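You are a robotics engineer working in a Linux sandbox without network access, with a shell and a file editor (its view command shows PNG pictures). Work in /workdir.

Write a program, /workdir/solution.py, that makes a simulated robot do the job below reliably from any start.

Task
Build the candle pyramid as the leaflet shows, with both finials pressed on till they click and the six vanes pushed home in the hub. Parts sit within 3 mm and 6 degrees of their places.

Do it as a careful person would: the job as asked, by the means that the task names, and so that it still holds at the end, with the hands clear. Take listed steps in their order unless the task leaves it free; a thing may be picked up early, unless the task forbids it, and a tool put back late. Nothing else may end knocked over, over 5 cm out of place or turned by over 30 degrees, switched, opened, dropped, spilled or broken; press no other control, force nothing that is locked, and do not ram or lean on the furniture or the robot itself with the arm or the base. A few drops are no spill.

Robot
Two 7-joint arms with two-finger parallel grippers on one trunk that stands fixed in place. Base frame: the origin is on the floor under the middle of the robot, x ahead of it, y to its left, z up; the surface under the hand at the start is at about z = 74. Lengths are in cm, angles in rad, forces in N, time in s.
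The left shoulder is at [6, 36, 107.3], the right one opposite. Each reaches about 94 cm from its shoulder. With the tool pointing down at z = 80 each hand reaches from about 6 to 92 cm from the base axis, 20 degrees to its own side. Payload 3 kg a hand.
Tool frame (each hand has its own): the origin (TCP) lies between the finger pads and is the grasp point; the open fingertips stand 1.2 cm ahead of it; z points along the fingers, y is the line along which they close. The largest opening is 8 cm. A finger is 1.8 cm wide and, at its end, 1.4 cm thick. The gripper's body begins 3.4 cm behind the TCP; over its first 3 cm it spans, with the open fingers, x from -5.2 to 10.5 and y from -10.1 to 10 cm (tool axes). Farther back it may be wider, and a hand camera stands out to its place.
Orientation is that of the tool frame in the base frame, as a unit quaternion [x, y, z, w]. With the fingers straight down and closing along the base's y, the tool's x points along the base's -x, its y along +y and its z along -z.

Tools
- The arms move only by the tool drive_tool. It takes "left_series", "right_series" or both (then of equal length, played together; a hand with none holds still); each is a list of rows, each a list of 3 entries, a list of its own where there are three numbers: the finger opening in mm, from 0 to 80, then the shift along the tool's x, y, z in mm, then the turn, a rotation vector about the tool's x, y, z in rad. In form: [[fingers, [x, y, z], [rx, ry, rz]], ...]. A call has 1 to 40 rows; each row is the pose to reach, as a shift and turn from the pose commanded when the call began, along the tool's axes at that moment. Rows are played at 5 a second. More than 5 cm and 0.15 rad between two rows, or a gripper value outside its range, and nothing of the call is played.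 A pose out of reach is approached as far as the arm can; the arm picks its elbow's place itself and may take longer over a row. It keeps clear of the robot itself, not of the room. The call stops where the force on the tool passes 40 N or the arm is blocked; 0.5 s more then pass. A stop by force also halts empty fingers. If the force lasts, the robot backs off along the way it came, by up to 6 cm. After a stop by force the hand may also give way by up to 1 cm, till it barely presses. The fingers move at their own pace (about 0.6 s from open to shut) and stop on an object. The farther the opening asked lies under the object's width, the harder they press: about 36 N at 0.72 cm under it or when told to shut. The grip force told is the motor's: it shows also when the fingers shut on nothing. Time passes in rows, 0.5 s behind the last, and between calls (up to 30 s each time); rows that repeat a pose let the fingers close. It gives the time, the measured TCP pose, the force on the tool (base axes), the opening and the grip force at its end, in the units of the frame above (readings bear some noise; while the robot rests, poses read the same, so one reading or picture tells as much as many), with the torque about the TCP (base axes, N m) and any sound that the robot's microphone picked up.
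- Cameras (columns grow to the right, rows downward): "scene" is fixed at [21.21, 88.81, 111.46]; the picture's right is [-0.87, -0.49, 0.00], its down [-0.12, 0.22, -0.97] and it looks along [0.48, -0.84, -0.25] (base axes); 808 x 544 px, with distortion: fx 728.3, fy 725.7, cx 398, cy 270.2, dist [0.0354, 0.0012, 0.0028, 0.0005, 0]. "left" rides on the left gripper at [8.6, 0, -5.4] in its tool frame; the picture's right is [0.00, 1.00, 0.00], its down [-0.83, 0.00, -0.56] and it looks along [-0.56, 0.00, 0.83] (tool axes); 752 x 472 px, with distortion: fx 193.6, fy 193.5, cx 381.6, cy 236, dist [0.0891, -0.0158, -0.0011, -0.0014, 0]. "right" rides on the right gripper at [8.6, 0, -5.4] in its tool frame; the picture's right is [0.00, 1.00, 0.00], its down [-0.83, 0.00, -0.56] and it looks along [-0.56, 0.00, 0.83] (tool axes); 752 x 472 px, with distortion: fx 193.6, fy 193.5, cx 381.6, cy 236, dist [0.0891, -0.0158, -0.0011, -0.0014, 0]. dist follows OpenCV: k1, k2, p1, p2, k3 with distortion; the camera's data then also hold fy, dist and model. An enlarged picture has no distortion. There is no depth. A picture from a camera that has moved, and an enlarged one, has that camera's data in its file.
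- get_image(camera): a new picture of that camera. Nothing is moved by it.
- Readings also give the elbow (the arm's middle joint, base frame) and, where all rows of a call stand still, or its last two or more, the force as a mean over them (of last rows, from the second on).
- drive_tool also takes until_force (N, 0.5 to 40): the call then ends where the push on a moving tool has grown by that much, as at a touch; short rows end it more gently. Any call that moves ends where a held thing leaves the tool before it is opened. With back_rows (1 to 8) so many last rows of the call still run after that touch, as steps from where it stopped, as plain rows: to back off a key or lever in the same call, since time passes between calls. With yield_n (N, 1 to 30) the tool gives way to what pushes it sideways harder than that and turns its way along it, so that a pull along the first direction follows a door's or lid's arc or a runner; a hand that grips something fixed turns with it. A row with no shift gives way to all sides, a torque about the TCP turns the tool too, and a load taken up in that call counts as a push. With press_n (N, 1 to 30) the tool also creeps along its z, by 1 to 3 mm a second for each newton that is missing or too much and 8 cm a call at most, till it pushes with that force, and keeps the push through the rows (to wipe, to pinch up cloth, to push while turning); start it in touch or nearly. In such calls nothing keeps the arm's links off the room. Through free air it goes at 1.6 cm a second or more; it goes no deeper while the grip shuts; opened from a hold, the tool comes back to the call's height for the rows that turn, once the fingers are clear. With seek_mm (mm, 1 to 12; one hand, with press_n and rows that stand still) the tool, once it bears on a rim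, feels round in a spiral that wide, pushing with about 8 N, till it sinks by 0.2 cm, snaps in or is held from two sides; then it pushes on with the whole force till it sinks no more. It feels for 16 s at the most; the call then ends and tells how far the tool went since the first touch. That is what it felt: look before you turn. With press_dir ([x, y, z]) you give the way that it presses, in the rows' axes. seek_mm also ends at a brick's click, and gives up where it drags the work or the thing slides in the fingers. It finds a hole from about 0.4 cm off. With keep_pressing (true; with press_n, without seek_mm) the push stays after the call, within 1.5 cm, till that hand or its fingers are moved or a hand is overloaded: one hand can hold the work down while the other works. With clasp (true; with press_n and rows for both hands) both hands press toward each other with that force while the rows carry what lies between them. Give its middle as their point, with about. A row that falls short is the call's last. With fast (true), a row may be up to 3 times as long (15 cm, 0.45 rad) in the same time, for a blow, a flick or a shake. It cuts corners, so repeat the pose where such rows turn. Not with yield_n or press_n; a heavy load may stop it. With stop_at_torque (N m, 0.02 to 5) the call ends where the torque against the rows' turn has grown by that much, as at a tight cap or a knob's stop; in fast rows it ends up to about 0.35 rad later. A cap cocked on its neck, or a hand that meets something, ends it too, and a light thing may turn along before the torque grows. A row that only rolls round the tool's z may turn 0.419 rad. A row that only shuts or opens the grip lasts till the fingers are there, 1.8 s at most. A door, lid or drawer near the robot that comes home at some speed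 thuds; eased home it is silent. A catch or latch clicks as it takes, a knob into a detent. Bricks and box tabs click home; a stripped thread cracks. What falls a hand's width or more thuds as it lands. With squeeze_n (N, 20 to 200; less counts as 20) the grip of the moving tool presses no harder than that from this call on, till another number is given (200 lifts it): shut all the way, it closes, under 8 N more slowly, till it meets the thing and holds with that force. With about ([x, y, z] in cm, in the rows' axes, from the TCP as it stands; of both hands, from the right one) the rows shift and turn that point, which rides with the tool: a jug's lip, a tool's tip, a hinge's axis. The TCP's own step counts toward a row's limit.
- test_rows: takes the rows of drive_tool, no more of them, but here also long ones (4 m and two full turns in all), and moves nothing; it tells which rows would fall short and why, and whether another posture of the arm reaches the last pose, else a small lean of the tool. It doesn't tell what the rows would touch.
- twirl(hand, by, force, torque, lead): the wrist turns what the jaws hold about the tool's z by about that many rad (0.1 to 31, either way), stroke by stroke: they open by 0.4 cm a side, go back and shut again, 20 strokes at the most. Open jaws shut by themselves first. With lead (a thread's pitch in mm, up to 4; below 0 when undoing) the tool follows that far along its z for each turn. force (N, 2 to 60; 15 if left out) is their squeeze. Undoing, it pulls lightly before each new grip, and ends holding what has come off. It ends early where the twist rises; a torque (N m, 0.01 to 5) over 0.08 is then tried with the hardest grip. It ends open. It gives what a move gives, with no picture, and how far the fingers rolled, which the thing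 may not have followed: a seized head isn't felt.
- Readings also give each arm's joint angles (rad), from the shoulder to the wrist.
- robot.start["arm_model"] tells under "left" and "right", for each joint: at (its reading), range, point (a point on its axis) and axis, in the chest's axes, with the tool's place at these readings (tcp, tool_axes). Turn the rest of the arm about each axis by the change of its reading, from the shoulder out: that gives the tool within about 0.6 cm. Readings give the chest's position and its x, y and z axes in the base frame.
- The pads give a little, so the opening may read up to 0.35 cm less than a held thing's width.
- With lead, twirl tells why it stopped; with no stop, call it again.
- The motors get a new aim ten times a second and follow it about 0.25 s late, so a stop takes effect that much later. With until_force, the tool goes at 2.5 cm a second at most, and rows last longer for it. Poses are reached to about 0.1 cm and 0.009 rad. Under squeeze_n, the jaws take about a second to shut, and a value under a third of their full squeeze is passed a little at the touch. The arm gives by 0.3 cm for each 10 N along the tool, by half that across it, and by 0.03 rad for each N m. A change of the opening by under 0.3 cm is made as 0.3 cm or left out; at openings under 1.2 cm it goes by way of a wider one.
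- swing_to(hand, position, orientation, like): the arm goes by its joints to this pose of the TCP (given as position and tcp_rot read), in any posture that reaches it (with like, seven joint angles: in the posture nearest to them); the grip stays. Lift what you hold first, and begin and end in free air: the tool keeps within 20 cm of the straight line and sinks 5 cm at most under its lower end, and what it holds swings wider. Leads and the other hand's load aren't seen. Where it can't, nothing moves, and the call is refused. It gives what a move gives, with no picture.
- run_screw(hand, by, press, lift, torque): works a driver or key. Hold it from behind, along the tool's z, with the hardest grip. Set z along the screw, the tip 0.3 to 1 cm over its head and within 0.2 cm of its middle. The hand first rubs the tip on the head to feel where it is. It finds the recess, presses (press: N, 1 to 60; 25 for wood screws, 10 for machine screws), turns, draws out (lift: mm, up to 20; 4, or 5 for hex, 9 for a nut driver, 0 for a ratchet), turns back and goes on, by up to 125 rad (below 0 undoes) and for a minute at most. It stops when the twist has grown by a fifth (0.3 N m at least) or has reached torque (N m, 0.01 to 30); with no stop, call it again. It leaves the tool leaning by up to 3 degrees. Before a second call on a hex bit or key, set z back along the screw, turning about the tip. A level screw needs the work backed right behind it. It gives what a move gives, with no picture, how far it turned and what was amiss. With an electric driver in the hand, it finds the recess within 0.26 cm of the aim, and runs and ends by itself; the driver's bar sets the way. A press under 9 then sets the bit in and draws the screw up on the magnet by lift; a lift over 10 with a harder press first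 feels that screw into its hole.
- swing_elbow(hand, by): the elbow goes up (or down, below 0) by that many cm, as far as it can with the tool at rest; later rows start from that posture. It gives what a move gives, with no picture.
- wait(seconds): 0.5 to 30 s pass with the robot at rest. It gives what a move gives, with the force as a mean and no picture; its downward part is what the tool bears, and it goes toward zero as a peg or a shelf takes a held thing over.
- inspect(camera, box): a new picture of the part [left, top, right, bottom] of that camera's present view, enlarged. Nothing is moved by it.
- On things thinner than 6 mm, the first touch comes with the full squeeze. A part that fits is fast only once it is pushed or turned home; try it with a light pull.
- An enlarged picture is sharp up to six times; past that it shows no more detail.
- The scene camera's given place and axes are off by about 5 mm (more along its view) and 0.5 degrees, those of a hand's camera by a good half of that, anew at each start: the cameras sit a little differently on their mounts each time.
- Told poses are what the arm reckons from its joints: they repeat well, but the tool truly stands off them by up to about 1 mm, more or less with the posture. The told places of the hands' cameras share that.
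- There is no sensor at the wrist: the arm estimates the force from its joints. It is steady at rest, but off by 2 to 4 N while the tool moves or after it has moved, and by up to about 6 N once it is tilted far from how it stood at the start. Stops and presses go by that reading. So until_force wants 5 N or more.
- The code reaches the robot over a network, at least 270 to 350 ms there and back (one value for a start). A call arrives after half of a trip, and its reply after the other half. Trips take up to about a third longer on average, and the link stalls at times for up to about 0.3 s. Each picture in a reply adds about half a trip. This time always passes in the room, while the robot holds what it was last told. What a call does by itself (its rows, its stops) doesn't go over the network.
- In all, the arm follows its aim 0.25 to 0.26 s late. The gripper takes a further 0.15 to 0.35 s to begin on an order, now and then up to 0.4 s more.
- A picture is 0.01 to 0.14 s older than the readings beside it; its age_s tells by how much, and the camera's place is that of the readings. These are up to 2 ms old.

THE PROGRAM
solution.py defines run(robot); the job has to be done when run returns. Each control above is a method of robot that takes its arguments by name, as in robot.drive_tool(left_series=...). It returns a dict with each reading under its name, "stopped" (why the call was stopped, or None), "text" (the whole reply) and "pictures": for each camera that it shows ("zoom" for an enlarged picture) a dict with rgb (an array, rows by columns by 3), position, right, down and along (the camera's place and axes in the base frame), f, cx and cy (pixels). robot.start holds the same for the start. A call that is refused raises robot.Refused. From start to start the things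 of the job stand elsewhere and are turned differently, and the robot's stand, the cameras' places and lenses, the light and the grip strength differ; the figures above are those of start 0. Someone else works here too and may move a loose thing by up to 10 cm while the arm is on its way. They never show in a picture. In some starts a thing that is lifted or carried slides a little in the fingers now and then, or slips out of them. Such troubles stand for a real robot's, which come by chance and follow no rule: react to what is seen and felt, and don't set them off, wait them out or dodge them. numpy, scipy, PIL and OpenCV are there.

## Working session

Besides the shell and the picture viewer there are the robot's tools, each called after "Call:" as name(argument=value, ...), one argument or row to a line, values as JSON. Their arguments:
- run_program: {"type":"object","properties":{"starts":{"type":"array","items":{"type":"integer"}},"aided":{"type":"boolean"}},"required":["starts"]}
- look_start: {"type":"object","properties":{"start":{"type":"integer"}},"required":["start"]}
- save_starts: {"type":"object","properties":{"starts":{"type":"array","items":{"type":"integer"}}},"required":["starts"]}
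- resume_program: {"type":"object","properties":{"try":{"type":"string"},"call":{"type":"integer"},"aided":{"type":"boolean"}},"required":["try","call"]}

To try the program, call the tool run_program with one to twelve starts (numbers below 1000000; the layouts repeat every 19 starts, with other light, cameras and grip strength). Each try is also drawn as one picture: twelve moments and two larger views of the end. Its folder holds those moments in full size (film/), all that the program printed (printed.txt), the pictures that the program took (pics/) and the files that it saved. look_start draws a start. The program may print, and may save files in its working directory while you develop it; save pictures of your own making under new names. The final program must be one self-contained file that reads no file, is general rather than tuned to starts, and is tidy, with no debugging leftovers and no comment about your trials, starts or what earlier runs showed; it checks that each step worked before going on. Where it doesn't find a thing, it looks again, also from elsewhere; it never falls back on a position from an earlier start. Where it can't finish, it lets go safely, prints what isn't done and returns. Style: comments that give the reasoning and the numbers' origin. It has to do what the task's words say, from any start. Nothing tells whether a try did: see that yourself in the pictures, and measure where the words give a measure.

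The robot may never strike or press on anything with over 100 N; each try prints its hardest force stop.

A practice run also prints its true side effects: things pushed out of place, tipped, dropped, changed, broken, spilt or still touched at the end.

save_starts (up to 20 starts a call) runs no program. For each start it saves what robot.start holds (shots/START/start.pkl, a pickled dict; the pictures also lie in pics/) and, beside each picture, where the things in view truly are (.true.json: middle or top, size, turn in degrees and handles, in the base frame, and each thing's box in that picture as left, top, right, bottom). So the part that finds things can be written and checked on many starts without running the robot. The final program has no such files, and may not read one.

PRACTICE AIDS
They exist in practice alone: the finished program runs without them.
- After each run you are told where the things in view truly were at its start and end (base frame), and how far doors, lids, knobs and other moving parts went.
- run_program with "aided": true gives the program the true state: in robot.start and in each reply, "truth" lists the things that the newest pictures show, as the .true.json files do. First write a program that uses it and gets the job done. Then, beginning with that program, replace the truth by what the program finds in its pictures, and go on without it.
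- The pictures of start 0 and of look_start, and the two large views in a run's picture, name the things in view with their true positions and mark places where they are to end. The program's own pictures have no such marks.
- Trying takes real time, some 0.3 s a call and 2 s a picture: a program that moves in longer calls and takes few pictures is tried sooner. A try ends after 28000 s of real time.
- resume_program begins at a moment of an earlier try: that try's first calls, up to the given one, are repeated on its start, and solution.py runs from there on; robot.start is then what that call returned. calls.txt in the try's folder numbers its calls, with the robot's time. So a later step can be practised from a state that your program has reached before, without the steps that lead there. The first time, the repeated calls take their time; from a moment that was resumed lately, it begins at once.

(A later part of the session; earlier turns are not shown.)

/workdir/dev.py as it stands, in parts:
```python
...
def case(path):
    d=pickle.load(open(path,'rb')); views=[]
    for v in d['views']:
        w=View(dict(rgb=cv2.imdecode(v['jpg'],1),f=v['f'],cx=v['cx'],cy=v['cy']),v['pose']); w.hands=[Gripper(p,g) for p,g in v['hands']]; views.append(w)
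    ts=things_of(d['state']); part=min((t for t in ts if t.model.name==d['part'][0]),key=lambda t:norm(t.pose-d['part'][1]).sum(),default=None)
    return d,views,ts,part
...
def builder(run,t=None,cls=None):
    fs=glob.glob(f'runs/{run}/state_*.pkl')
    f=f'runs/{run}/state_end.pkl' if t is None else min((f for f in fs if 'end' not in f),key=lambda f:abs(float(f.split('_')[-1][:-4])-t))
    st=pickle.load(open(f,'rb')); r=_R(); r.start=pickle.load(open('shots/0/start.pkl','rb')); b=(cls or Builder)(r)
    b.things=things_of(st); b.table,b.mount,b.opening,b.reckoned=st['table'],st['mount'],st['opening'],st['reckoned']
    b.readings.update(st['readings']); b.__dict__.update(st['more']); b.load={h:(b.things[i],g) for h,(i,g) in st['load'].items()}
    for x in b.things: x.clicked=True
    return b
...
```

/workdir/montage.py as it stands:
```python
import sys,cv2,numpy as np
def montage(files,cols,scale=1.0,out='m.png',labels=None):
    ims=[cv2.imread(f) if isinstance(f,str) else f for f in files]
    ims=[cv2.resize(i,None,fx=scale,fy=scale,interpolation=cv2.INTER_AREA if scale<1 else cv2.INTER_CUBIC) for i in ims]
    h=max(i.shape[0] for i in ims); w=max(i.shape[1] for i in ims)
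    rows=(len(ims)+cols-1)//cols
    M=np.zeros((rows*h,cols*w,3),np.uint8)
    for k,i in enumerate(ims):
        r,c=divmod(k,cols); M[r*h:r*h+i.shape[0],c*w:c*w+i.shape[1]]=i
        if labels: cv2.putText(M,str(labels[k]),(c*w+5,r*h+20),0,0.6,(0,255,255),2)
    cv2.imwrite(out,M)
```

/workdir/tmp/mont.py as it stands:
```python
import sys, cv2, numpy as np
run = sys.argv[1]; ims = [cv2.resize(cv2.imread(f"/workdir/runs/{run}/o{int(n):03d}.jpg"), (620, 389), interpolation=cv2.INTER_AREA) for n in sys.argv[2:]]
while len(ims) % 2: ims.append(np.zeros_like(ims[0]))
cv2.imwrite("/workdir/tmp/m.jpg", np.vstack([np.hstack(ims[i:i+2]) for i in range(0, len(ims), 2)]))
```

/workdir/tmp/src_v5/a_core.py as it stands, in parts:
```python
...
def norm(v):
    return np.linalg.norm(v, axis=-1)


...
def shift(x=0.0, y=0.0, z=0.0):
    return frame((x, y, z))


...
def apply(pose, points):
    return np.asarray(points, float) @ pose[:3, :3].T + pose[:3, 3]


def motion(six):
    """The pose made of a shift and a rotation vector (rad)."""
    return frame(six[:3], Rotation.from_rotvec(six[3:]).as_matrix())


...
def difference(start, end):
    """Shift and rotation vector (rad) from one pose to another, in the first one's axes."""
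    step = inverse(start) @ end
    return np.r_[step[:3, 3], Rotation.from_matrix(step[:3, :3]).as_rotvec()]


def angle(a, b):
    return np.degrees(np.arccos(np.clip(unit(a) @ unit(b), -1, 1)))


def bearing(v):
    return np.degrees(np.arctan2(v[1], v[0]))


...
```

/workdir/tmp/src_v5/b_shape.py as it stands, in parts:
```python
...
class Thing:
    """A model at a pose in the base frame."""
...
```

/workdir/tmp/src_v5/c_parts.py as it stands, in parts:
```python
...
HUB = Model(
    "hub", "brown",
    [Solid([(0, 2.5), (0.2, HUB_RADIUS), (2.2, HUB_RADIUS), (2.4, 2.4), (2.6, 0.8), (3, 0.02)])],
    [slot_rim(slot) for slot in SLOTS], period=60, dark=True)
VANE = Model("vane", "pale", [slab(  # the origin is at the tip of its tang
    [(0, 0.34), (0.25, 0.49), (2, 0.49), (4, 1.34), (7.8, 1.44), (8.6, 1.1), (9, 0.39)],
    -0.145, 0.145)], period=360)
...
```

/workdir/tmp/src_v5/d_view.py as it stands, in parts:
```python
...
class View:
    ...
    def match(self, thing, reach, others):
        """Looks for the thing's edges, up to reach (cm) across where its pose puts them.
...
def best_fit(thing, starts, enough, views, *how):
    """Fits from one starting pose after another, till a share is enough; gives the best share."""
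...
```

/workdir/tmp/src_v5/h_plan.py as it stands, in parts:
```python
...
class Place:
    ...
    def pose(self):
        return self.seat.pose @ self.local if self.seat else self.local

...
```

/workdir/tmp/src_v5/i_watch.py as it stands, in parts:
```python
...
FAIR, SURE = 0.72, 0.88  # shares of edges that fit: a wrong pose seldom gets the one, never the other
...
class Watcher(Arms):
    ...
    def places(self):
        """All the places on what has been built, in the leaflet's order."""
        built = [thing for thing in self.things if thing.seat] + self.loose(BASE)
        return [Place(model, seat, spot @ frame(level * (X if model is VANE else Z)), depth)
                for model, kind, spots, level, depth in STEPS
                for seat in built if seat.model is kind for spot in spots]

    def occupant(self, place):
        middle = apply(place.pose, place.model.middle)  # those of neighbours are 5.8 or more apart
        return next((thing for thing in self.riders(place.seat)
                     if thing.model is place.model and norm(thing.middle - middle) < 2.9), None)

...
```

View /workdir/tmp/m.jpg

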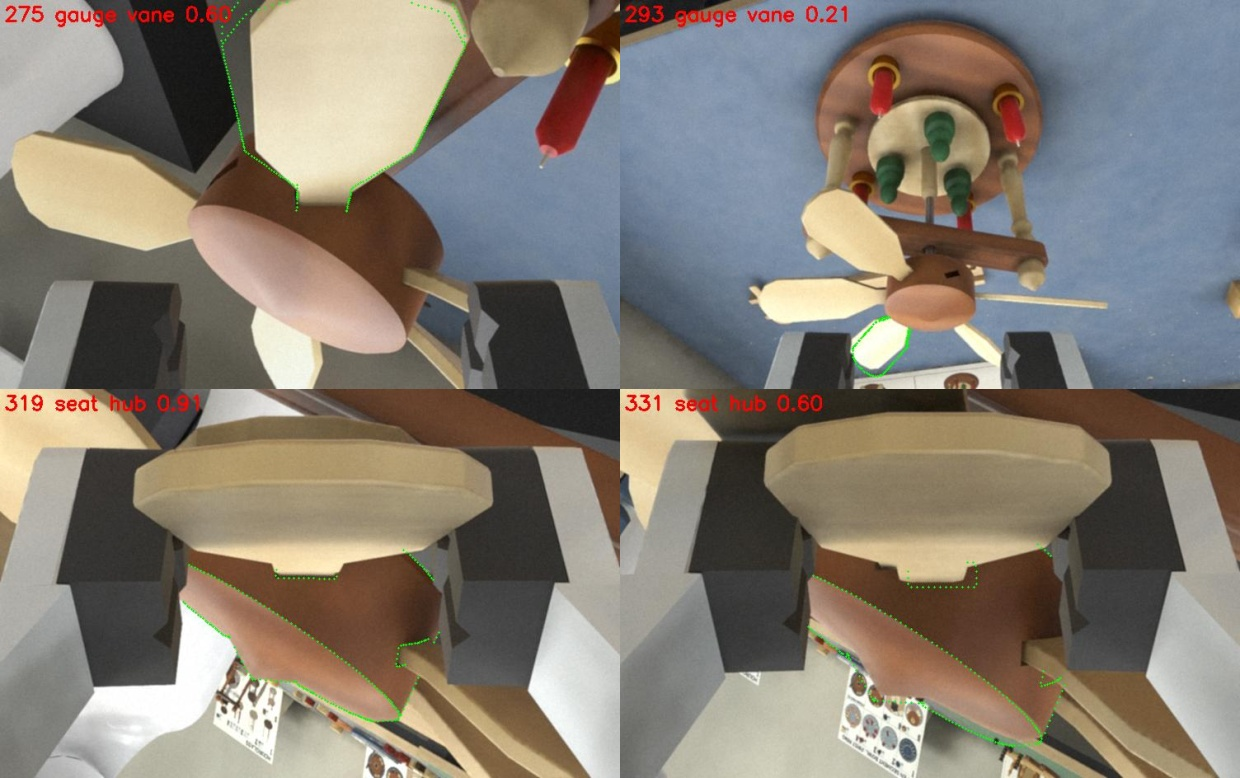

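```bash
cd /workdir; export OMP_NUM_THREADS=1; cat > tmp/g1.py <<'E'
import re,glob,numpy as np
rows=[]
for f in glob.glob('runs/029*/dev.txt')+glob.glob('runs/02[34]*/dev.txt'):
    for l in open(f):
        m=re.match(r'\d+ gauge #\d+ vane (\S+) \[(.*)\] \[(.*)\]',l)
        if m: rows.append([float(m[1])]+[float(x) for x in (m[2]+' '+m[3]).split()])
r=np.array(rows); np.set_printoptions(precision=2,suppress=True)
print(len(r)); g=r[r[:,0]>.8]; print(len(g)); print(np.percentile(g,[1,10,50,90,99],axis=0))
print(np.histogram(r[:,0],np.arange(0,1.05,.1))[0])
E
python3 tmp/g1.py; cat dev.py
```

```text
276
223
[[ 0.84 -0.06 -0.03  0.   -0.9   1.2  -5.4 ]
 [ 0.86 -0.03  0.01  0.02 -0.6   1.9  -4.3 ]
 [ 0.93  0.01  0.05  0.04 -0.2   2.3  -3.6 ]
 [ 0.98  0.13  0.07  0.07  0.3   3.   -2.3 ]
 [ 0.99  0.21  0.1   0.09  1.08  3.6  -1.07]]
[  0   2   3   1   2  11  19  12  54 172]
import pickle, json, glob, os, time, sys
os.chdir('/workdir')
for _f in sorted(glob.glob('/workdir/src/*.py')):
    exec(compile(open(_f).read(),_f,'exec'))
from montage import montage
def note(kind,*a):
    if kind=='merit': a[0].merit=a[1]
np.set_printoptions(precision=3,suppress=True,linewidth=200)
def campose(p):
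    u,_,vt=np.linalg.svd(np.c_[p['right'],p['down'],p['along']]); return frame(p['position'],u@vt)
NOM=frame((8.6,0,-5.4),np.c_[Y,unit([-.8275,0,-.5615]),unit([-.5615,0,.8275])])
def load_run(d):
    L=pickle.load(open(d+'/log.pkl','rb')); files=sorted(glob.glob(d+'/pics/*_zoom.png')); out=[]; st={}
    for n,k,r in L:
        st.update(r)
        if n=='inspect':
            f=files[len(out)]; p=dict(r['pictures']['zoom']); p['rgb']=cv2.imread(f)[...,::-1].copy(); h=k['camera']
            o=dict(file=f,pic=p,hand=h,told=campose(p),truth=st.get('truth'))
            for g in HANDS:
                if g+'_position' in st: o[g]=frame(st[g+'_position'],Rotation.from_quat(st[g+'_tcp_rot']).as_matrix()); o[g+'gap']=st[g+'_finger_gap']; o[g+'q']=np.array(st[g+'_joint angles'])
            if h in o: o['tool']=o[h]; o['gap']=o[h+'gap']
            out.append(o)
    return out
def handmask(v,tool,gap):
    m=np.zeros(v.blind.shape,np.uint8)
    for s in (1,-1):
        g=gap/2
        for pts in ([(x,s*y,z) for x in(-1,1) for y in (g-.05,g+1.55) for z in (-.6,1.3)],[(x,s*y,z) for x in(-1.15,1.15) for y,z in ((g+.8,-.5),(g+1.6,-.5),(g+2.8,-2.3),(g+2.8,-3.5),(g+.9,-3.5))],[(x,s*y,z) for x in(-1.95,1.95) for y in (0,10) for z in (-3.3,-6)]):
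            cv2.fillConvexPoly(m,cv2.convexHull(v.project(apply(tool,pts))[0].clip(-2e4,2e4).astype(np.int32)),1)
    return m>0
def overlay(v,things,others=(),k=1,crop=None,found=True,reach=0.1):
    im=cv2.resize(v.rgb[...,::-1],None,fx=k,fy=k,interpolation=cv2.INTER_CUBIC); allp=[]
    for t in things:
        P,n,uv,c=v.match(t,reach,others); px=v.project(apply(t.pose,P))[0]; allp.append(px)
        for pts,col in (((uv[c>.2],(0,0,255)),) if found else ())+((px,(0,255,0)),):
            q=np.round((pts+.5)*k-.5).astype(int); ok=(q>=0).all(1)&(q[:,0]<im.shape[1])&(q[:,1]<im.shape[0]); im[q[ok,1],q[ok,0]]=col
    if crop and len(np.vstack(allp)):
        a=np.vstack(allp)*k; lo=(a.min(0)-crop).clip(0).astype(int); hi=(a.max(0)+crop).astype(int); im=im[lo[1]:hi[1],lo[0]:hi[0]]
    return im
def irls(blocks,x,x0,sig,scale,iters=4,grain=None):
    """blocks: list of (fn(x)->res, indices it depends on)"""
    x=x.copy(); sig=np.asarray(sig,float)
    for _ in range(iters):
        H=np.diag(1/sig**2); g=(x-x0)/sig**2
        for fn,idx in blocks:
            r=fn(x)
            if not len(r): continue
            J=np.zeros((len(r),len(idx)))
            for k,i in enumerate(idx):
                y=x.copy(); y[i]+=1e-5; J[:,k]=(fn(y)-r)/1e-5
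            w=1/(1+(r/scale)**2)**2/scale**2*min(1,60/len(r))
            H[np.ix_(idx,idx)]+=J.T@(w[:,None]*J); g[idx]+=J.T@(w*r)
        x-=np.linalg.solve(H,g)
    return x,np.sqrt(np.diag(np.linalg.inv(H)))
MODELS={m.name:m for m in list(KIT)+list(FIXTURES)}
def things_of(state):
    ts=[Thing(MODELS[n],p) for n,p,s in state['things']]
    for t,(n,p,s) in zip(ts,state['things']): t.seat=None if s is None else ts[s]
    return ts
def case(path):
    d=pickle.load(open(path,'rb')); views=[]
    for v in d['views']:
        w=View(dict(rgb=cv2.imdecode(v['jpg'],1),f=v['f'],cx=v['cx'],cy=v['cy']),v['pose']); w.hands=[Gripper(p,g) for p,g in v['hands']]; views.append(w)
    ts=things_of(d['state']); part=min((t for t in ts if t.model.name==d['part'][0]),key=lambda t:norm(t.pose-d['part'][1]).sum(),default=None)
    return d,views,ts,part
class _R:
    class Refused(Exception): pass
def builder(run,t=None,cls=None):
    fs=glob.glob(f'runs/{run}/state_*.pkl')
    f=f'runs/{run}/state_end.pkl' if t is None else min((f for f in fs if 'end' not in f),key=lambda f:abs(float(f.split('_')[-1][:-4])-t))
    st=pickle.load(open(f,'rb')); r=_R(); r.start=pickle.load(open('shots/0/start.pkl','rb')); b=(cls or Builder)(r)
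    b.things=things_of(st); b.table,b.mount,b.opening,b.reckoned=st['table'],st['mount'],st['opening'],st['reckoned']
    b.readings.update(st['readings']); b.__dict__.update(st['more']); b.load={h:(b.things[i],g) for h,(i,g) in st['load'].items()}
    for x in b.things: x.clicked=True
    return b
class Sim(Builder):
    "kinematic stand-in: moves are made at once"
    def setq(s,h,q):
        s.readings[h+'_joint angles']=q; s.reckoned[h]=frame(*chain(h,q)[2:]); s.follow()
    def move(s,h,pose,*a,**k):
        q=nearest(h,pose,s.joints(h)); print('  move',h,pose[:3,3].round(1),q.round(2)); s.setq(h,q)
    def sweep(s,h,q,*a):
        P=chain(h,np.linspace(s.joints(h),q,21))[2]
        print('  sweep',h,P[-1].round(1),q.round(2),'off',segment_distance(P,P[0],P[-1]).max().round(1),'top',P[:,2].max().round()); s.setq(h,q)
    def fingers(s,h,o,**k): s.opening[h]=o; s.readings[h+'_finger_gap']=o
    def carry(s,plan):
        h,part=plan.hand,plan.part; tool=part.pose@plan.grip; w=span(part.model,plan.grip)
        print('plan',part.model.name,h,round(plan.cost,1),(plan.place.pose[:3,3]).round(1))
        s.approach(h,tool,w+.7,plan.posture); s.move(h,tool); s.fingers(h,w); s.load[h]=part,inverse(plan.grip); s.errand=plan.place; s.move(h,frame(2.5*way_out(part.model,part.pose))@s.tool(h)); s.bring(h,plan.place)
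    def insert(s,h,place): turned=s.hover(h,place); s.move(h,s.holding(h,place.above(0,turned)))
    def confirm(s,*a): pass
    def view_of_joint(s,*a): pass
    def inspect(s,*a): return True
def shots_of(run):
    "(time, file) of every enlarged picture of a run"
    ts=[float(l.split()[1]) for l in open(f'runs/{run}/calls.txt') if 'inspect' in l]
    return list(zip(ts,sorted(glob.glob(f'runs/{run}/pics/*_zoom.png'),key=lambda f:int(os.path.basename(f).split('_')[0]))))
def view_of(f,mount,gap):
    p=json.load(open(f[:-4]+'.json')); p['rgb']=cv2.imread(f)[...,::-1].copy(); tool=campose(p)@inverse(MOUNT)
    v=View(p,tool@mount); v.hands=[Gripper(tool,gap)]; v.tool=tool; return v
def vane_steps(run):
    "(time of plan, hand, times of the looks while aiming)"
    out=[]
    for l in open(f'runs/{run}/dev.txt'):
        w=l.split()
        if len(w)>2 and w[1]=='plan': out.append([float(w[0]),'right' if ' right ' in l else 'left',[],w[2],False])
        elif out and len(w)>1 and w[1]=='miss' and not out[-1][4]: out[-1][2].append(float(w[0]))
        elif out and len(w)>1 and w[1] in('short','down','SETBACK'): out[-1][4]=True
    return [o[:4] for o in out if o[2]]
```

```bash
cd /workdir; awk '$1>=1215 && $1<=1900' runs/029_start38/dev.txt | grep -v -E "gauge #[0-9]+ (tree|candle|post|crossbar|finial|turntable)| load " | cut -c1-130 | head -150
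```

```text
1216 seat #221 hub 0.91 [-0.25 -0.23  0.01] [-1.   0.5  0.8]
1216 short 0.05 [ 0.05 -0.02  0.  ] [ 0.  -1.7 -0.4]
1220 seat #223 hub 0.92 [ 0.24  0.27 -0.01] [-0.1  0.8  0.7]
1220 gauge #224 vane 0.95 [-0.02  0.05  0.03] [-0.3  2.1 -3.7]
1220 plan vane [ 63.4 -37.9  75.3] 10.7 cpu330 right [ 5.7  -0.    0.66] pitch -30  
1228 look #225 vane 0.99 [-0.1  -0.06  0.05] [-0.   0.2 -0.1]
1233 STOP drive_tool drive<move<close_on<take<carry stopped in row 8 (right hand): the force on the tool changed by as much as  [-
1236 SETBACK the right hand fell short: stopped in row 8 (right hand): the force on the tool changed by as much as was asked; the 
1304 seat #226 base 0.98 [-0.06  0.04  0.01] [ 0.   0.  -0.1]
1304 gauge #240 hub 0.90 [-0.02 -0.07 -0.05] [-3.1 -0.4 -0.3]
1304 gauge #241 vane 0.93 [0.09 0.07 0.01] [-0.1  2.5 -4.1]
1304 gauge #242 vane 0.97 [-0.01  0.06  0.03] [-0.2  2.3 -3.7]
1304 gauge #243 vane 0.54 [ 0.01 -0.06 -0.07] [ 1.4  0.5 -2.9]
1304 gauge #244 vane 0.46 [-0.01 -0.02 -0.01] [ 3.7  0.2 -0.3]
1304 survey []
1304 plan vane [ 63.3 -38.   75.4] 12.8 cpu346 right [5.55 0.   1.08] pitch -0  
1322 look #245 vane 0.88 [ 0.1  -0.01  0.05] [-0.   0.2 -0.1]
1328 gap 2.69 2.81 28.40
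1341 seat #247 hub 0.94 [ 0.08 -0.02 -0.  ] [0.1 0.2 0.7]
1341 miss [-1.64 -0.01 -0.22] [ 0.4 -0.5  0.8]
1344 seat #249 hub 0.91 [0.01 0.02 0.01] [-0.1 -0.3 -0.8]
1344 miss [ 0.   -0.03 -0.07] [-0.1 -0.5 -1. ]
1346 seat #251 hub 0.95 [-0.01 -0.    0.  ] [0.  0.  0.3]
1346 miss [-0.05  0.02  0.03] [0.4 0.1 0.2]
1349 seat #253 hub 0.88 [ 0.31 -0.15  0.03] [ 0.2 -2.   0.4]
1349 short 1.13 [ 1.13 -0.13  0.06] [ 0.3 -2.4  0.4]
1352 seat #255 hub 0.94 [-0.27  0.14 -0.03] [0.6 0.8 0.2]
1352 miss [-1.3  -0.13  0.02] [-1.  -1.3  0.4]
1355 seat #257 hub 0.98 [-0.02  0.03 -0.01] [ 0.2 -0.2 -0.1]
1355 miss [-0.01  0.02  0.09] [ 0.3 -0.1 -0.1]
1357 seat #259 hub 0.97 [ 0.01  0.01 -0.01] [ 0.  -0.1  0.3]
1357 miss [-0.03 -0.01 -0.01] [-0.1  0.2  0.2]
1359 seat #261 hub 0.96 [ 0.4  -0.16  0.04] [0.6 1.7 0.5]
1359 short 1.31 [ 1.31 -0.17 -0.11] [ 0.3  0.9 -1.4]
1363 seat #263 hub 0.96 [-0.41  0.14 -0.04] [-0.7 -0.9 -0.4]
1363 miss [-1.16 -0.13 -0.23] [ 0.7  0.2 -1. ]
1365 seat #265 hub 0.95 [-0.01  0.    0.01] [ 0.1 -0.3 -0.2]
1365 miss [-0.07 -0.07  0.08] [-0.1  0.3 -0.1]
1367 seat #267 hub 0.98 [0.   0.01 0.02] [ 0.1 -0.1 -0.1]
1367 miss [ 0.04 -0.01 -0.01] [-0.5  0.3 -0. ]
1370 seat #269 hub 0.95 [ 0.42 -0.11  0.01] [-0.1 -1.9 -0.9]
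1370 short 1.21 [ 1.21 -0.03 -0.01] [ 0.  -1.5  1.7]
1373 seat #271 hub 0.94 [-0.39  0.11  0.03] [0.4 1.1 1.1]
1373 miss [-1.28  0.1  -0.02] [-0.1 -1.2  1.7]
1376 seat #273 hub 0.98 [ 0.    0.01 -0.01] [ 0. -0.  0.]
1376 miss [-0.02 -0.04 -0.01] [ 0.2 -0.   0.1]
1378 seat #275 hub 0.95 [ 0.48 -0.15  0.01] [0.5 1.6 0.5]
1378 short 1.30 [ 1.3  -0.18 -0.15] [-0.1  1.  -1.3]
1381 SETBACK the vane does not go in
1423 seat #277 base 0.98 [-0.06 -0.    0.02] [ 0. -0. -0.]
1423 gauge #291 hub 0.90 [-0.04 -0.08 -0.05] [-2.9  0.9 -1.1]
1423 gauge #292 vane 0.91 [0.12 0.06 0.02] [-0.3  2.7 -4.2]
1423 gauge #293 vane 0.92 [-0.    0.06  0.04] [-0.2  3.6 -3.6]
1423 gauge #294 vane 0.65 [ 0.27 -0.   -0.08] [ 1.8  2.8 -1.9]
1423 gauge #295 vane 0.46 [ 0.01 -0.05  0.02] [ 4.8  0.4 -1.8]
1423 survey []
1444 seat #296 hub 0.93 [0.08 0.01 0.01] [0.1 0.2 0.7]
1444 miss [-1.63  0.08 -0.13] [0.3 0.1 0.6]
1447 seat #298 hub 0.98 [ 0.    0.01 -0.01] [ 0.1 -0.2  0.1]
1447 miss [-0.05 -0.06 -0.04] [0.3 0.1 0.2]
1449 seat #300 hub 0.99 [-0.02  0.    0.  ] [-0.  0. -0.]
1449 miss [0.03 0.03 0.04] [-0.4  0.3  0.2]
1451 seat #302 hub 0.92 [ 0.36 -0.15  0.01] [ 0.2 -2.  -0.7]
1451 short 1.14 [ 1.14 -0.06  0.03] [ 0.4 -1.5  1.6]
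1455 seat #304 hub 0.98 [-0.32  0.14  0.02] [ 0.2  1.2 -0.3]
1455 miss [-1.31 -0.13  0.06] [ 0.5 -2.2  0.2]
1458 seat #306 hub 0.98 [-0.    0.01 -0.01] [ 0.1 -0.1  0.4]
1458 miss [-0.05 -0.    0.  ] [-0.   0.1  0.7]
1460 seat #308 hub 0.92 [ 0.41 -0.14  0.02] [ 0.1 -1.8 -0.2]
1460 short 1.17 [ 1.17 -0.08  0.  ] [ 0.1 -1.7  1. ]
1464 seat #310 hub 0.93 [-0.37  0.16 -0.01] [-0.   1.2  2. ]
1464 turn -2.11
1464 miss [-1.35 -0.04  0.03] [ 0.2 -2.   0.9]
1467 seat #312 hub 0.99 [-0.01  0.02  0.03] [ 0.1 -0.1 -0.2]
1467 miss [ 0.06 -0.03 -0.05] [-0.1 -0.2 -0.1]
1469 seat #314 hub 0.91 [ 0.32 -0.14  0.  ] [ 0.5 -1.5 -0.4]
1469 short 1.18 [ 1.18 -0.13  0.01] [ 0.7 -1.3  1.2]
1473 seat #316 hub 0.98 [-0.28  0.15 -0.  ] [0.1 0.4 0.4]
1473 miss [-1.35 -0.11  0.  ] [-0.  -0.3  1.1]
1475 seat #318 hub 0.99 [-0.02 -0.01  0.02] [-0.  0. -0.]
1475 miss [ 0.03  0.02 -0.02] [ 0.1 -0.4  0.1]
1478 seat #320 hub 0.96 [ 0.42 -0.15  0.03] [0.6 1.8 0.6]
1478 short 1.32 [ 1.32 -0.18 -0.16] [ 0.1  0.9 -1.3]
1480 SETBACK the vane does not go in
1520 seat #322 base 0.96 [0.   0.04 0.02] [ 0.  0. -0.]
1520 gauge #336 hub 0.90 [-0.03 -0.05 -0.04] [-2.9  1.4 -0.8]
1520 gauge #337 vane 0.92 [0.14 0.07 0.01] [-0.2  2.8 -4.3]
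1520 gauge #338 vane 0.94 [-0.02  0.03  0.04] [-0.   3.5 -2. ]
1520 gauge #339 vane 0.37 [ 0.17 -0.05 -0.11] [ 2.2  1.7 -1.8]
1520 gauge #340 vane 0.56 [-0.15 -0.02  0.07] [ 4.3  1.2 -0.7]
1520 survey []
1543 lay None [ 1. -2.  1.] [-1. -2.  1.]
1546 look #342 vane 0.92 [ 0.01 -0.07  0.06] [0.1 0.2 0.4]
1546 plan vane [ 63.6 -17.   75.4] 9.3 cpu381 right [ 5.7  -0.    0.66] pitch -30  
1554 look #343 vane 0.98 [-0.06 -0.01 -0.05] [-0.  -0.2  0. ]
1561 gap 2.72 2.80 27.80
1582 seat #345 hub 0.95 [ 0.19 -0.03  0.01] [ 0.1 -0.1  0.3]
1582 miss [-1.69  0.    0.1 ] [-0.2  0.1  0.1]
1585 seat #347 hub 0.88 [ 0.   -0.01  0.  ] [ 0.   0.  -0.1]
1585 miss [ 0.03 -0.07 -0.04] [-0.1 -0.3  0.3]
1587 seat #349 hub 0.93 [-0.02  0.03  0.01] [ 0. -0.  0.]
1587 miss [-0.03  0.04 -0.  ] [ 0.3  0.2 -0. ]
1590 seat #351 hub 0.90 [-0.15 -0.05 -0.03] [-0.7  0.3  3.4]
1590 short 0.85 [ 0.85 -0.19  0.14] [-1.1 -2.3 -2.6]
1593 seat #353 hub 0.89 [ 0.02 -0.34  0.03] [-1.9 -0.3 -2.1]
1593 short 0.03 [ 0.03 -0.02  0.  ] [ 0.1 -0.4  2.6]
1597 seat #355 hub 0.83 [-0.32  0.47 -0.03] [-1.  -0.3  2.7]
1597 gauge #356 vane 0.92 [0.06 0.04 0.05] [-0.1  1.8 -3.8]
1597 plan vane [ 63.7 -42.5  75.3] 6.9 cpu385 right [ 5.7  -0.    0.66] pitch -30  
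1610 look #357 vane 0.98 [-0.16 -0.29  0.05] [ 0.   0.2 -1. ]
1616 gap 2.69 2.80 27.80
1637 seat #359 hub 0.90 [-0.01  0.05  0.  ] [ 0.2  0.  -0.6]
1637 miss [-1.63 -0.12  0.03] [-0.3 -0.4 -0.3]
1640 seat #361 hub 0.86 [ 0.01  0.01 -0.01] [ 0.   0.  -0.2]
1640 miss [ 0.03 -0.02 -0.05] [ 0.1 -0.1 -0.2]
1642 seat #363 hub 0.88 [-0.    0.01  0.02] [-0.1 -1.5  0. ]
1642 short 0.86 [ 0.86 -0.01  0.01] [ 0.1 -1.1  0.9]
1645 seat #365 hub 0.90 [ 0.27 -0.04 -0.02] [ 0.3  0.4 -0.5]
1645 short 0.06 [0.06 0.   0.01] [ 0.5  0.4 -0.1]
1649 seat #367 hub 0.87 [-0.21  0.05  0.  ] [ 0.  -1.8  0.7]
1649 gauge #368 vane 0.96 [0.06 0.05 0.04] [ 0.4  2.1 -3.1]
1691 align hub -14.92
1699 seat #369 hub 0.48 [-0.11  0.05 -0.03] [ 1.4 -1.3 -0.7]
1699 SETBACK the hub is not where it was
1766 seat #370 base 0.96 [-0.05  0.04  0.02] [0.1 0.  0. ]
1766 gauge #384 hub 0.69 [-0.04 -0.03 -0.04] [2.3 2.1 0. ]
1766 gauge #385 vane 0.95 [0.01 0.04 0.04] [-0.3  1.5 -5.5]
1766 gauge #386 vane 0.90 [0.   0.04 0.03] [ 0.3  1.2 -5.2]
1766 gauge #387 vane 0.18 [ 0.04 -0.02  0.03] [ 2.2  0.3 -1.1]
1766 gauge #388 vane 0.97 [ 0.17 -0.06  0.06] [-1.1  1.6 -5.4]
1766 gauge #389 vane 0.92 [-0.04  0.01  0.07] [-0.7  1.5 -5.2]
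1766 gauge #390 vane 0.93 [-0.03  0.01  0.09] [-0.1  2.8 -5.3]
1790 look #391 vane 0.93 [-0.1  -0.39  1.41] [9.  9.9 2.3]
1790 survey []
1790 plan vane [50.4  3.9 77.2] 12.5 cpu415 right [ 5.68 -0.    0.67] pitch -25  
1800 look #392 vane 0.99 [ 0.09  0.09 -0.02] [-0.4  0.1  0.2]
1805 STOP drive_tool drive<move<close_on<take<carry stopped in row 8 (right hand): the force on the tool changed by as much as  [0
1807 gap 2.75 2.80 27.60
1818 seat #394 hub 0.92 [-0.04  0.11  0.04] [-0.  -0.1 -2.9]
1818 miss [-1.82  0.01 -0.03] [-0.5 -1.7 -2.3]
1822 seat #396 hub 0.94 [ 0.01  0.01 -0.  ] [-0.  0.  0.]
1822 miss [0.01 0.03 0.  ] [-0.3 -0.   0.1]
1824 seat #398 hub 0.89 [ 0.02  0.02 -0.  ] [-0.2  0.1  0.2]
1824 short 0.86 [ 0.86  0.02 -0.  ] [ 0.1 -0.4 -0.1]
1827 seat #400 hub 0.88 [-0.19  0.03  0.03] [-0.1  1.1  0.4]
1827 short -0.12 [-0.12 -0.03 -0.01] [ 0.1 -0.8  0.2]
1831 seat #402 hub 0.90 [ 0.08 -0.02 -0.03] [-0.1  2.1  1.1]
1831 gauge #403 vane 0.97 [0.04 0.05 0.04] [-0.1  2.  -3.5]
1851 align hub -13.81
1857 seat #404 hub 0.74 [-0.06  0.   -0.07] [0.1 0.2 0.1]
```

```bash
cd /workdir; python3 tmp/mont.py 029_start38 225 253 244 369 387 391; grep -E "^(1233|1805) " runs/029_start38/dev.txt | cut -c1-250;  awk '$1>=1650 && $1<=1700' runs/029_start38/dev.txt | grep -E "vane|hub" | cut -c1-130
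```

```text
1233 STOP drive_tool drive<move<close_on<take<carry stopped in row 8 (right hand): the force on the tool changed by as much as  [-0. -2.  1.] [ 0. -1.  2.]
1805 STOP drive_tool drive<move<close_on<take<carry stopped in row 8 (right hand): the force on the tool changed by as much as  [0. 0. 3.] [ 2.  2. -0.]
1691 align hub -14.92
1699 seat #369 hub 0.48 [-0.11  0.05 -0.03] [ 1.4 -1.3 -0.7]
1699 SETBACK the hub is not where it was
```

View /workdir/tmp/m.jpg

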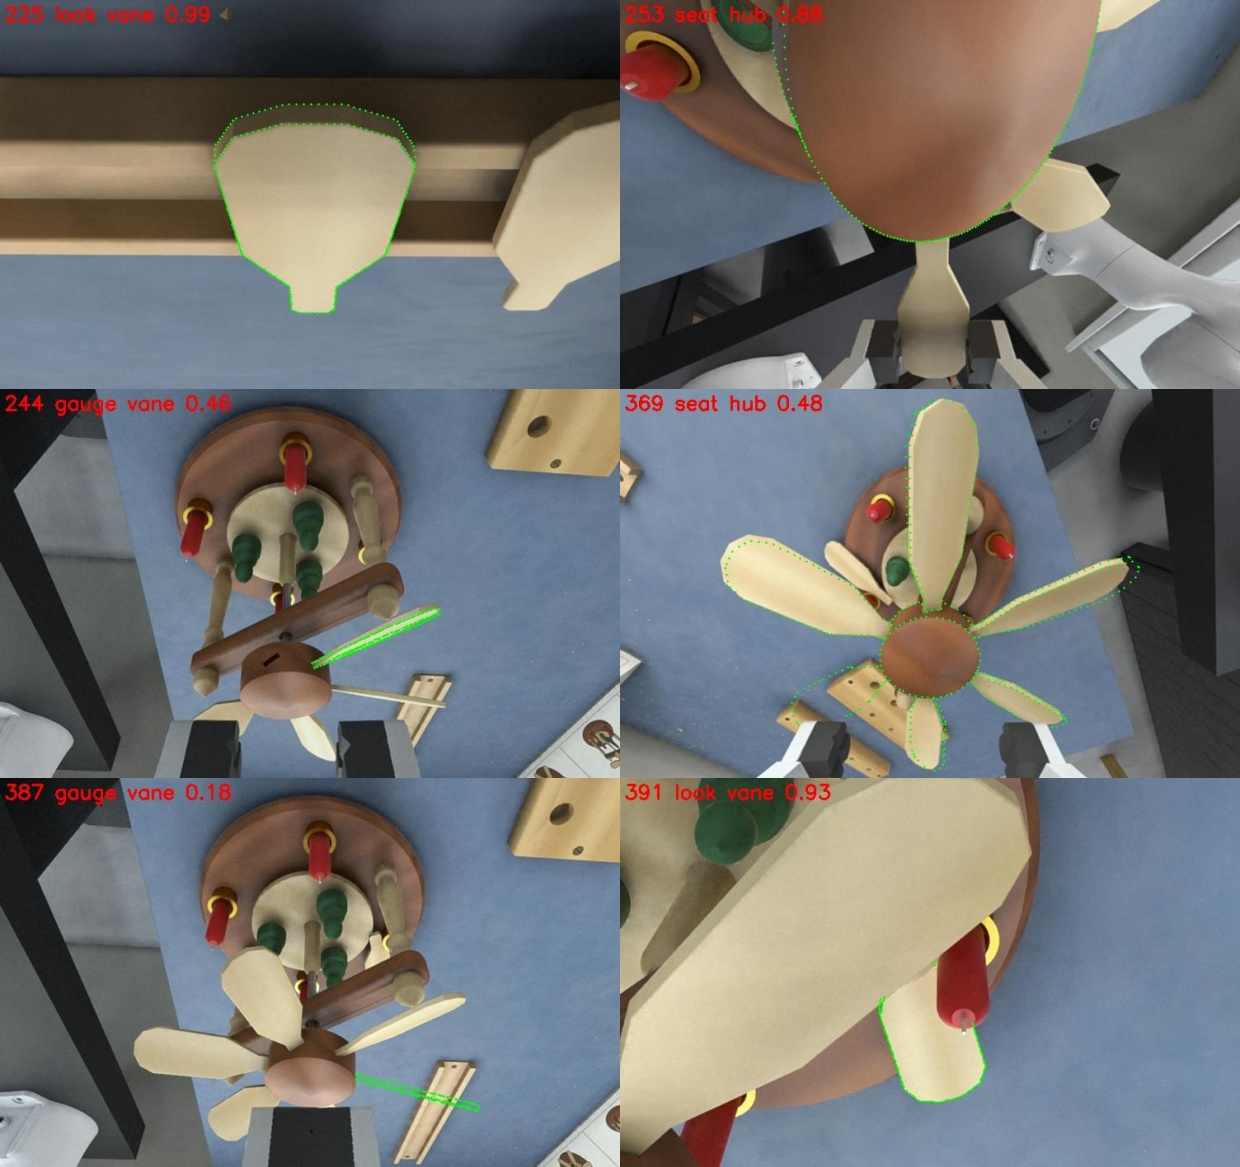

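```bash
cd /workdir; awk '$2>=1645 && $2<=1700' runs/029_start38/calls.txt | cut -c1-150; ls runs/029_start38/film; grep HEARD runs/029_start38/dev.txt; ls runs/029_start38/state_1[5-7]*
```

```text
801 1645.0 s drive_tool
802 1645.4 s inspect
803 1647.7 s drive_tool
804 1649.2 s drive_tool
805 1649.6 s inspect
806 1652.0 s drive_tool
807 1657.6 s swing_to
808 1658.8 s drive_tool
809 1661.7 s drive_tool
810 1664.8 s drive_tool
811 1668.1 s drive_tool
812 1669.1 s drive_tool
813 1670.4 s drive_tool
814 1674.2 s swing_to
815 1676.4 s drive_tool
816 1679.3 s swing_to
817 1682.2 s drive_tool
818 1685.5 s drive_tool
819 1688.8 s drive_tool
820 1690.0 s drive_tool
821 1691.3 s drive_tool
822 1694.5 s swing_to
823 1697.4 s swing_to
824 1699.3 s drive_tool
825 1699.7 s inspect
00_0s.png
01_36s.png
02_105s.png
03_167s.png
04_304s.png
05_444s.png
06_680s.png
07_937s.png
08_1168s.png
09_1365s.png
10_1682s.png
11_1894s.png
906 HEARD snap
956 HEARD snap
runs/029_start38/state_1520.0.pkl
runs/029_start38/state_1546.0.pkl
runs/029_start38/state_158.1.pkl
runs/029_start38/state_1596.8.pkl
runs/029_start38/state_1649.2.pkl
runs/029_start38/state_1670.4.pkl
runs/029_start38/state_1691.3.pkl
runs/029_start38/state_1789.5.pkl
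```

```bash
cd /workdir; export OMP_NUM_THREADS=1; cat > tmp/g2.py <<'E'
exec(open('/workdir/dev.py').read())
for t in (1649.2,1670.4):
    b=builder('029_start38',t)
    hub=[x for x in b.things if x.model is HUB][0]
    print(t,hub.pose[:3,3],bearing(hub.pose[:3,0]), angle(hub.pose[:3,2],Z))
    for p in b.places():
        if p.model is VANE:
            o=b.occupant(p); d=difference(p.pose,o.pose); print('  ',round(bearing(p.pose[:3,0])),d[:3],np.degrees(d[3:]))
E
python3 tmp/g2.py; python3 -c "
import cv2,numpy as np
a=cv2.imread('runs/029_start38/film/10_1682s.png'); print(a.shape); b=cv2.imread('runs/029_start38/o368.jpg'); h=a.shape[0]; b=cv2.resize(b,(int(b.shape[1]*h/b.shape[0]),h)); cv2.imwrite('tmp/m.jpg',np.hstack([a,b]))"
```

```text
1649.2 [44.223  8.107 90.592] -125.41206343767593 0.37688752415925386
   -125 [0.14  0.073 0.011] [-0.17   2.771 -4.288]
   -65 [-0.022  0.033  0.039] [-0.022  3.512 -1.962]
   -5 [ 0.266 -0.003 -0.076] [ 1.823  2.833 -1.908]
   55 [-0.148 -0.018  0.067] [ 4.253  1.164 -0.741]
   115 [0.057 0.04  0.053] [-0.098  1.826 -3.85 ]
   175 [0.06  0.051 0.039] [ 0.373  2.142 -3.143]
1670.4 [44.223  8.107 90.592] -125.41206343767593 0.37688752415925386
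   -125 [0. 0. 0.] [-0.17   2.771 -4.288]
   -65 [-0.022  0.033  0.039] [-0.022  3.512 -1.962]
   -5 [ 0.266 -0.003 -0.076] [ 1.823  2.833 -1.908]
   55 [-0.148 -0.018  0.067] [ 4.253  1.164 -0.741]
   115 [0.057 0.04  0.053] [-0.098  1.826 -3.85 ]
   175 [0.06  0.051 0.039] [ 0.373  2.142 -3.143]
(400, 640, 3)
```

View /workdir/tmp/m.jpg

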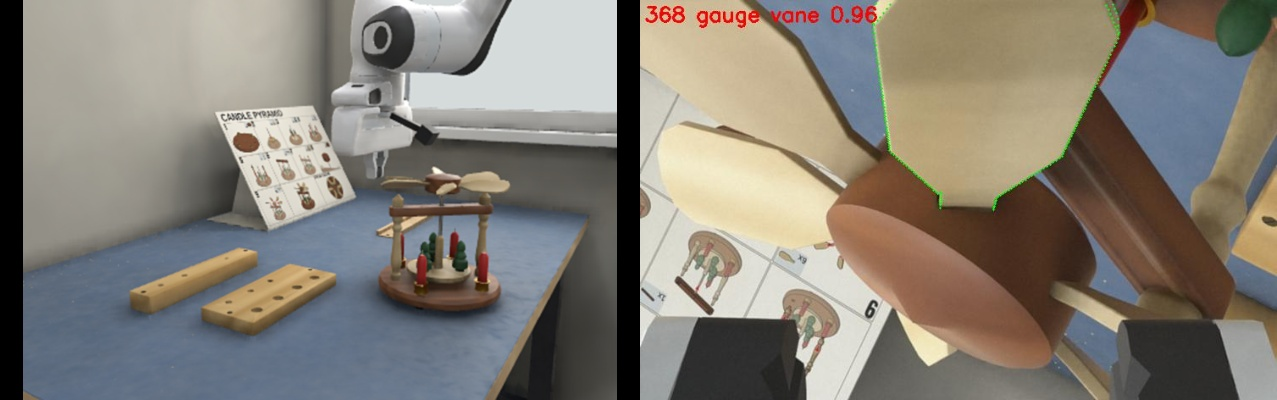

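```bash
cd /workdir; export OMP_NUM_THREADS=1; cat runs/0[12]*/dev.txt | grep "plan vane" | sed -E 's/.*(pitch -?[0-9]+) *(->)?.*/\1 \2/' | sort | uniq -c; cat > tmp/g3.py <<'E'
exec(open('/workdir/dev.py').read())
import re
cases=[]
for f in sorted(glob.glob('runs/029*/dev.txt')+glob.glob('runs/02[34]*/dev.txt')):
    for l in open(f):
        m=re.match(r'\d+ gauge #(\d+) vane (\S+) ',l)
        if m and float(m[2])<.72:
            p=f.replace('dev.txt',f'o{int(m[1]):03d}.pkl')
            if os.path.exists(p): cases.append((p,float(m[2])))
print(len(cases))
DROOP=motion(np.r_[0,0.05,0.04,np.radians([0,2.3,-3.8])])
for p,old in cases:
    d,views,ts,_=case(p); nominal=d['part'][1]
    screens=[t for t in ts if not (t.model is VANE and norm(t.middle-apply(nominal,VANE.middle))<2.9)]
    seen=Thing(VANE,nominal); t0=time.time()
    starts=[nominal@shift(x=h)@DROOP for h in np.arange(0,1.44,.45)]
    s=best_fit(seen,starts,FAIR,views,np.r_[.4,.1,.1,3,3,3],.45,screens,nominal)
    dd=difference(nominal,seen.pose)
    print(p[5:],len(views),old,round(s,2),dd[:3].round(2),np.degrees(dd[3:]).round(1),round(time.time()-t0,1))
E
python3 tmp/g3.py
```

```text
      3 pitch -0 
      6 pitch -25 
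    126 pitch -30 
38
023_start14/o212.pkl 1 0.62 0.98 [0.63 0.17 0.04] [-0.1  8.7 -3.7] 0.1
023_start14/o229.pkl 3 0.55 0.63 [0.53 0.06 0.08] [ 1.6  4.5 -4.7] 0.3
023_start15/o266.pkl 3 0.63 0.54 [1.32 0.01 0.03] [ 4.   1.5 -4.7] 0.2
023_start15/o287.pkl 3 0.65 0.64 [-0.18  0.14  0.09] [3.6 1.7 0.8] 0.2
023_start16/o200.pkl 1 0.66 0.99 [0.11 0.05 0.04] [-0.3  2.4 -4. ] 0.0
023_start16/o281.pkl 3 0.55 0.85 [-0.03  0.05  0.03] [-0.3  2.7 -3.7] 0.1
023_start16/o282.pkl 3 0.64 0.68 [-0.62  0.13  0.11] [ 2.8  2.  -0.2] 0.2
023_start17/o256.pkl 3 0.58 0.93 [0.   0.09 0.05] [-0.8  2.5 -2.8] 0.1
023_start17/o275.pkl 3 0.66 0.98 [0.05 0.07 0.03] [-0.5  2.6 -2.9] 0.1
023_start18/o188.pkl 1 0.62 0.89 [0.08 0.05 0.04] [ 0.1  2.1 -3.8] 0.0
023_start18/o212.pkl 1 0.63 0.93 [0.04 0.05 0.04] [-0.3  2.2 -3.6] 0.0
023_start19/o299.pkl 3 0.67 0.89 [-0.05  0.09  0.05] [-0.9  2.8 -3.6] 0.1
023_start19/o317.pkl 3 0.69 0.96 [-0.05  0.06  0.01] [-1.   2.7 -3. ] 0.1
023_start19/o319.pkl 3 0.56 0.91 [-0.02  0.09  0.05] [-0.6  2.5 -3.1] 0.1
023_start19/o337.pkl 3 0.68 0.95 [-0.02  0.05  0.01] [-0.9  2.6 -2.8] 0.1
029_start29/o198.pkl 1 0.68 0.99 [0.21 0.05 0.04] [-0.3  2.8 -4.7] 0.0
029_start29/o266.pkl 3 0.65 0.94 [-0.03  0.09  0.04] [-0.2  3.  -2.8] 0.1
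029_start29/o287.pkl 3 0.68 0.95 [-0.04  0.1   0.04] [-0.1  3.3 -2.1] 0.1
029_start29/o288.pkl 3 0.6 0.93 [0.04 0.09 0.02] [ 0.   3.4 -2.2] 0.1
029_start29/o306.pkl 3 0.66 0.95 [-0.02  0.11  0.02] [-0.   3.5 -1.4] 0.1
029_start29/o308.pkl 3 0.64 0.95 [-0.02  0.12  0.03] [-0.   3.6 -1.5] 0.1
029_start29/o309.pkl 3 0.62 0.9 [0.07 0.1  0.02] [ 0.2  3.8 -1.9] 0.1
029_start30/o291.pkl 3 0.51 0.83 [-0.01  0.07  0.03] [ 0.2  3.6 -1.5] 0.1
029_start30/o292.pkl 3 0.57 0.9 [-0.01  0.11  0.02] [ 0.1  3.6 -1.5] 0.1
029_start33/o275.pkl 1 0.6 0.96 [0.09 0.04 0.06] [-0.1  1.8 -3.9] 0.0
029_start33/o293.pkl 3 0.21 0.88 [0.29 0.07 0.06] [ 1.1  3.1 -7.3] 0.1
029_start33/o315.pkl 3 0.25 0.84 [0.3  0.08 0.05] [ 1.5  3.3 -7.1] 0.1
029_start33/o316.pkl 3 0.12 0.11 [-0.32 -0.01  0.12] [-1.3  2.1 -5.9] 0.3
029_start33/o381.pkl 3 0.22 0.22 [0.14 0.04 0.09] [ 0.2  2.4 -2.6] 0.4
029_start34/o260.pkl 3 0.6 0.99 [0.01 0.03 0.03] [-0.6  2.3 -3.2] 0.1
029_start34/o261.pkl 3 0.65 0.98 [0.14 0.06 0.04] [-0.5  2.7 -3.9] 0.1
029_start38/o243.pkl 3 0.54 0.91 [0.26 0.03 0.02] [-0.9  2.9 -5.8] 0.1
029_start38/o244.pkl 3 0.46 0.94 [0.03 0.07 0.07] [-0.   2.4 -2.8] 0.1
029_start38/o294.pkl 3 0.65 0.87 [0.26 0.02 0.02] [ 1.   4.6 -2.3] 0.1
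029_start38/o295.pkl 3 0.46 0.96 [0.07 0.06 0.06] [-0.   2.5 -3. ] 0.1
029_start38/o339.pkl 3 0.37 0.68 [ 0.46  0.06 -0.04] [ 0.1  4.8 -6.1] 0.2
029_start38/o340.pkl 3 0.56 0.95 [0.19 0.08 0.07] [-0.2  2.7 -2.2] 0.1
029_start38/o387.pkl 3 0.18 0.14 [0.12 0.06 0.09] [ 0.3  2.7 -2.3] 0.2
```

```bash
cd /workdir; grep -H -E "SETBACK" runs/0*/dev.txt | grep -E "slipped|not as it was|not where" | sed -E 's/runs\///; s/\/dev.txt:/ /' | cut -c1-100; cat mkres.py; cat tmp/ed.py; cat build.sh
```

```text
019_start1 141 SETBACK the turntable is not where it was
019_start3 633 SETBACK the post is not where it was
019_start3 708 SETBACK the post is not where it was
020_start1 177 SETBACK the turntable has slipped out of the fingers
020_start2 858 SETBACK the hub is not where it was
020_start6 276 SETBACK the tree has slipped out of the fingers
020_start8 532 SETBACK the crossbar is not as it was in the fingers
023_start14 966 SETBACK the hub is not where it was
029_start33 911 SETBACK the hub has slipped out of the fingers
029_start38 1699 SETBACK the hub is not where it was
# python3 mkres.py RUN TIME -> tmp/res.py (state restore) and prints the call number
import sys,pickle,base64,glob
d='runs/'+sys.argv[1]; f=min(glob.glob(d+'/state_*.pkl'),key=lambda f:abs(pickle.load(open(f,'rb'))['readings']['time']-float(sys.argv[2])))
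st=pickle.load(open(f,'rb')); t=st['readings']['time']
calls=[l.split() for l in open(d+'/calls.txt') if l[0].isdigit()]
n=[c for c in calls if float(c[1])<=t+.06][-1]
lens={h:{k:v for k,v in pickle.load(open('shots/0/start.pkl','rb'))['pictures'][h].items() if k!='rgb'} for h in('left','right')}
open('tmp/res.py','w').write(f"""
import base64 as _b64
_ST=_pk.loads(_b64.b64decode({base64.b64encode(pickle.dumps((st,lens)))!r}))
_i1=Arms.__init__
def _init2(self,robot):
    _i1(self,robot); st,lens=_ST; M={{m.name:m for m in list(KIT)+list(FIXTURES)}}
    self.lens=lens; self.things=[Thing(M[n],p) for n,p,_ in st['things']]
    for t,(_,_,i) in zip(self.things,st['things']): t.seat=None if i is None else self.things[i]
    self.table,self.mount,self.opening=st['table'],st['mount'],st['opening']
    self.readings={{**st['readings'],**self.readings}}; self.__dict__.update(st.get('more',dict(sited=True,surveys=1)))
    for t in self.things: t.clicked=True
    self.load={{h:(self.things[i],g) for h,(i,g) in st['load'].items()}}
    self.calibrate=lambda h:True; r0=self.reach; rec=self.survey
    def first(): self.reach=r0; self.survey=rec
    self.reach=lambda *a:True; self.survey=first
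Arms.__init__=_init2
""")
print(f,n)
def sub(path, old, new):
    path='/workdir/src/'+path if '/' not in path else path
    s=open(path).read(); assert s.count(old)==1, (s.count(old), path, old[:70])
    open(path,'w').write(s.replace(old,new))
cd /workdir
if [ "$1" = final ]; then cat src/*.py | grep -v '^\s*note(' | grep -v 'thing.merit' > solution.py; else cat src/*.py devtail.py $1 > solution.py; fi
python3 -m py_compile solution.py
```

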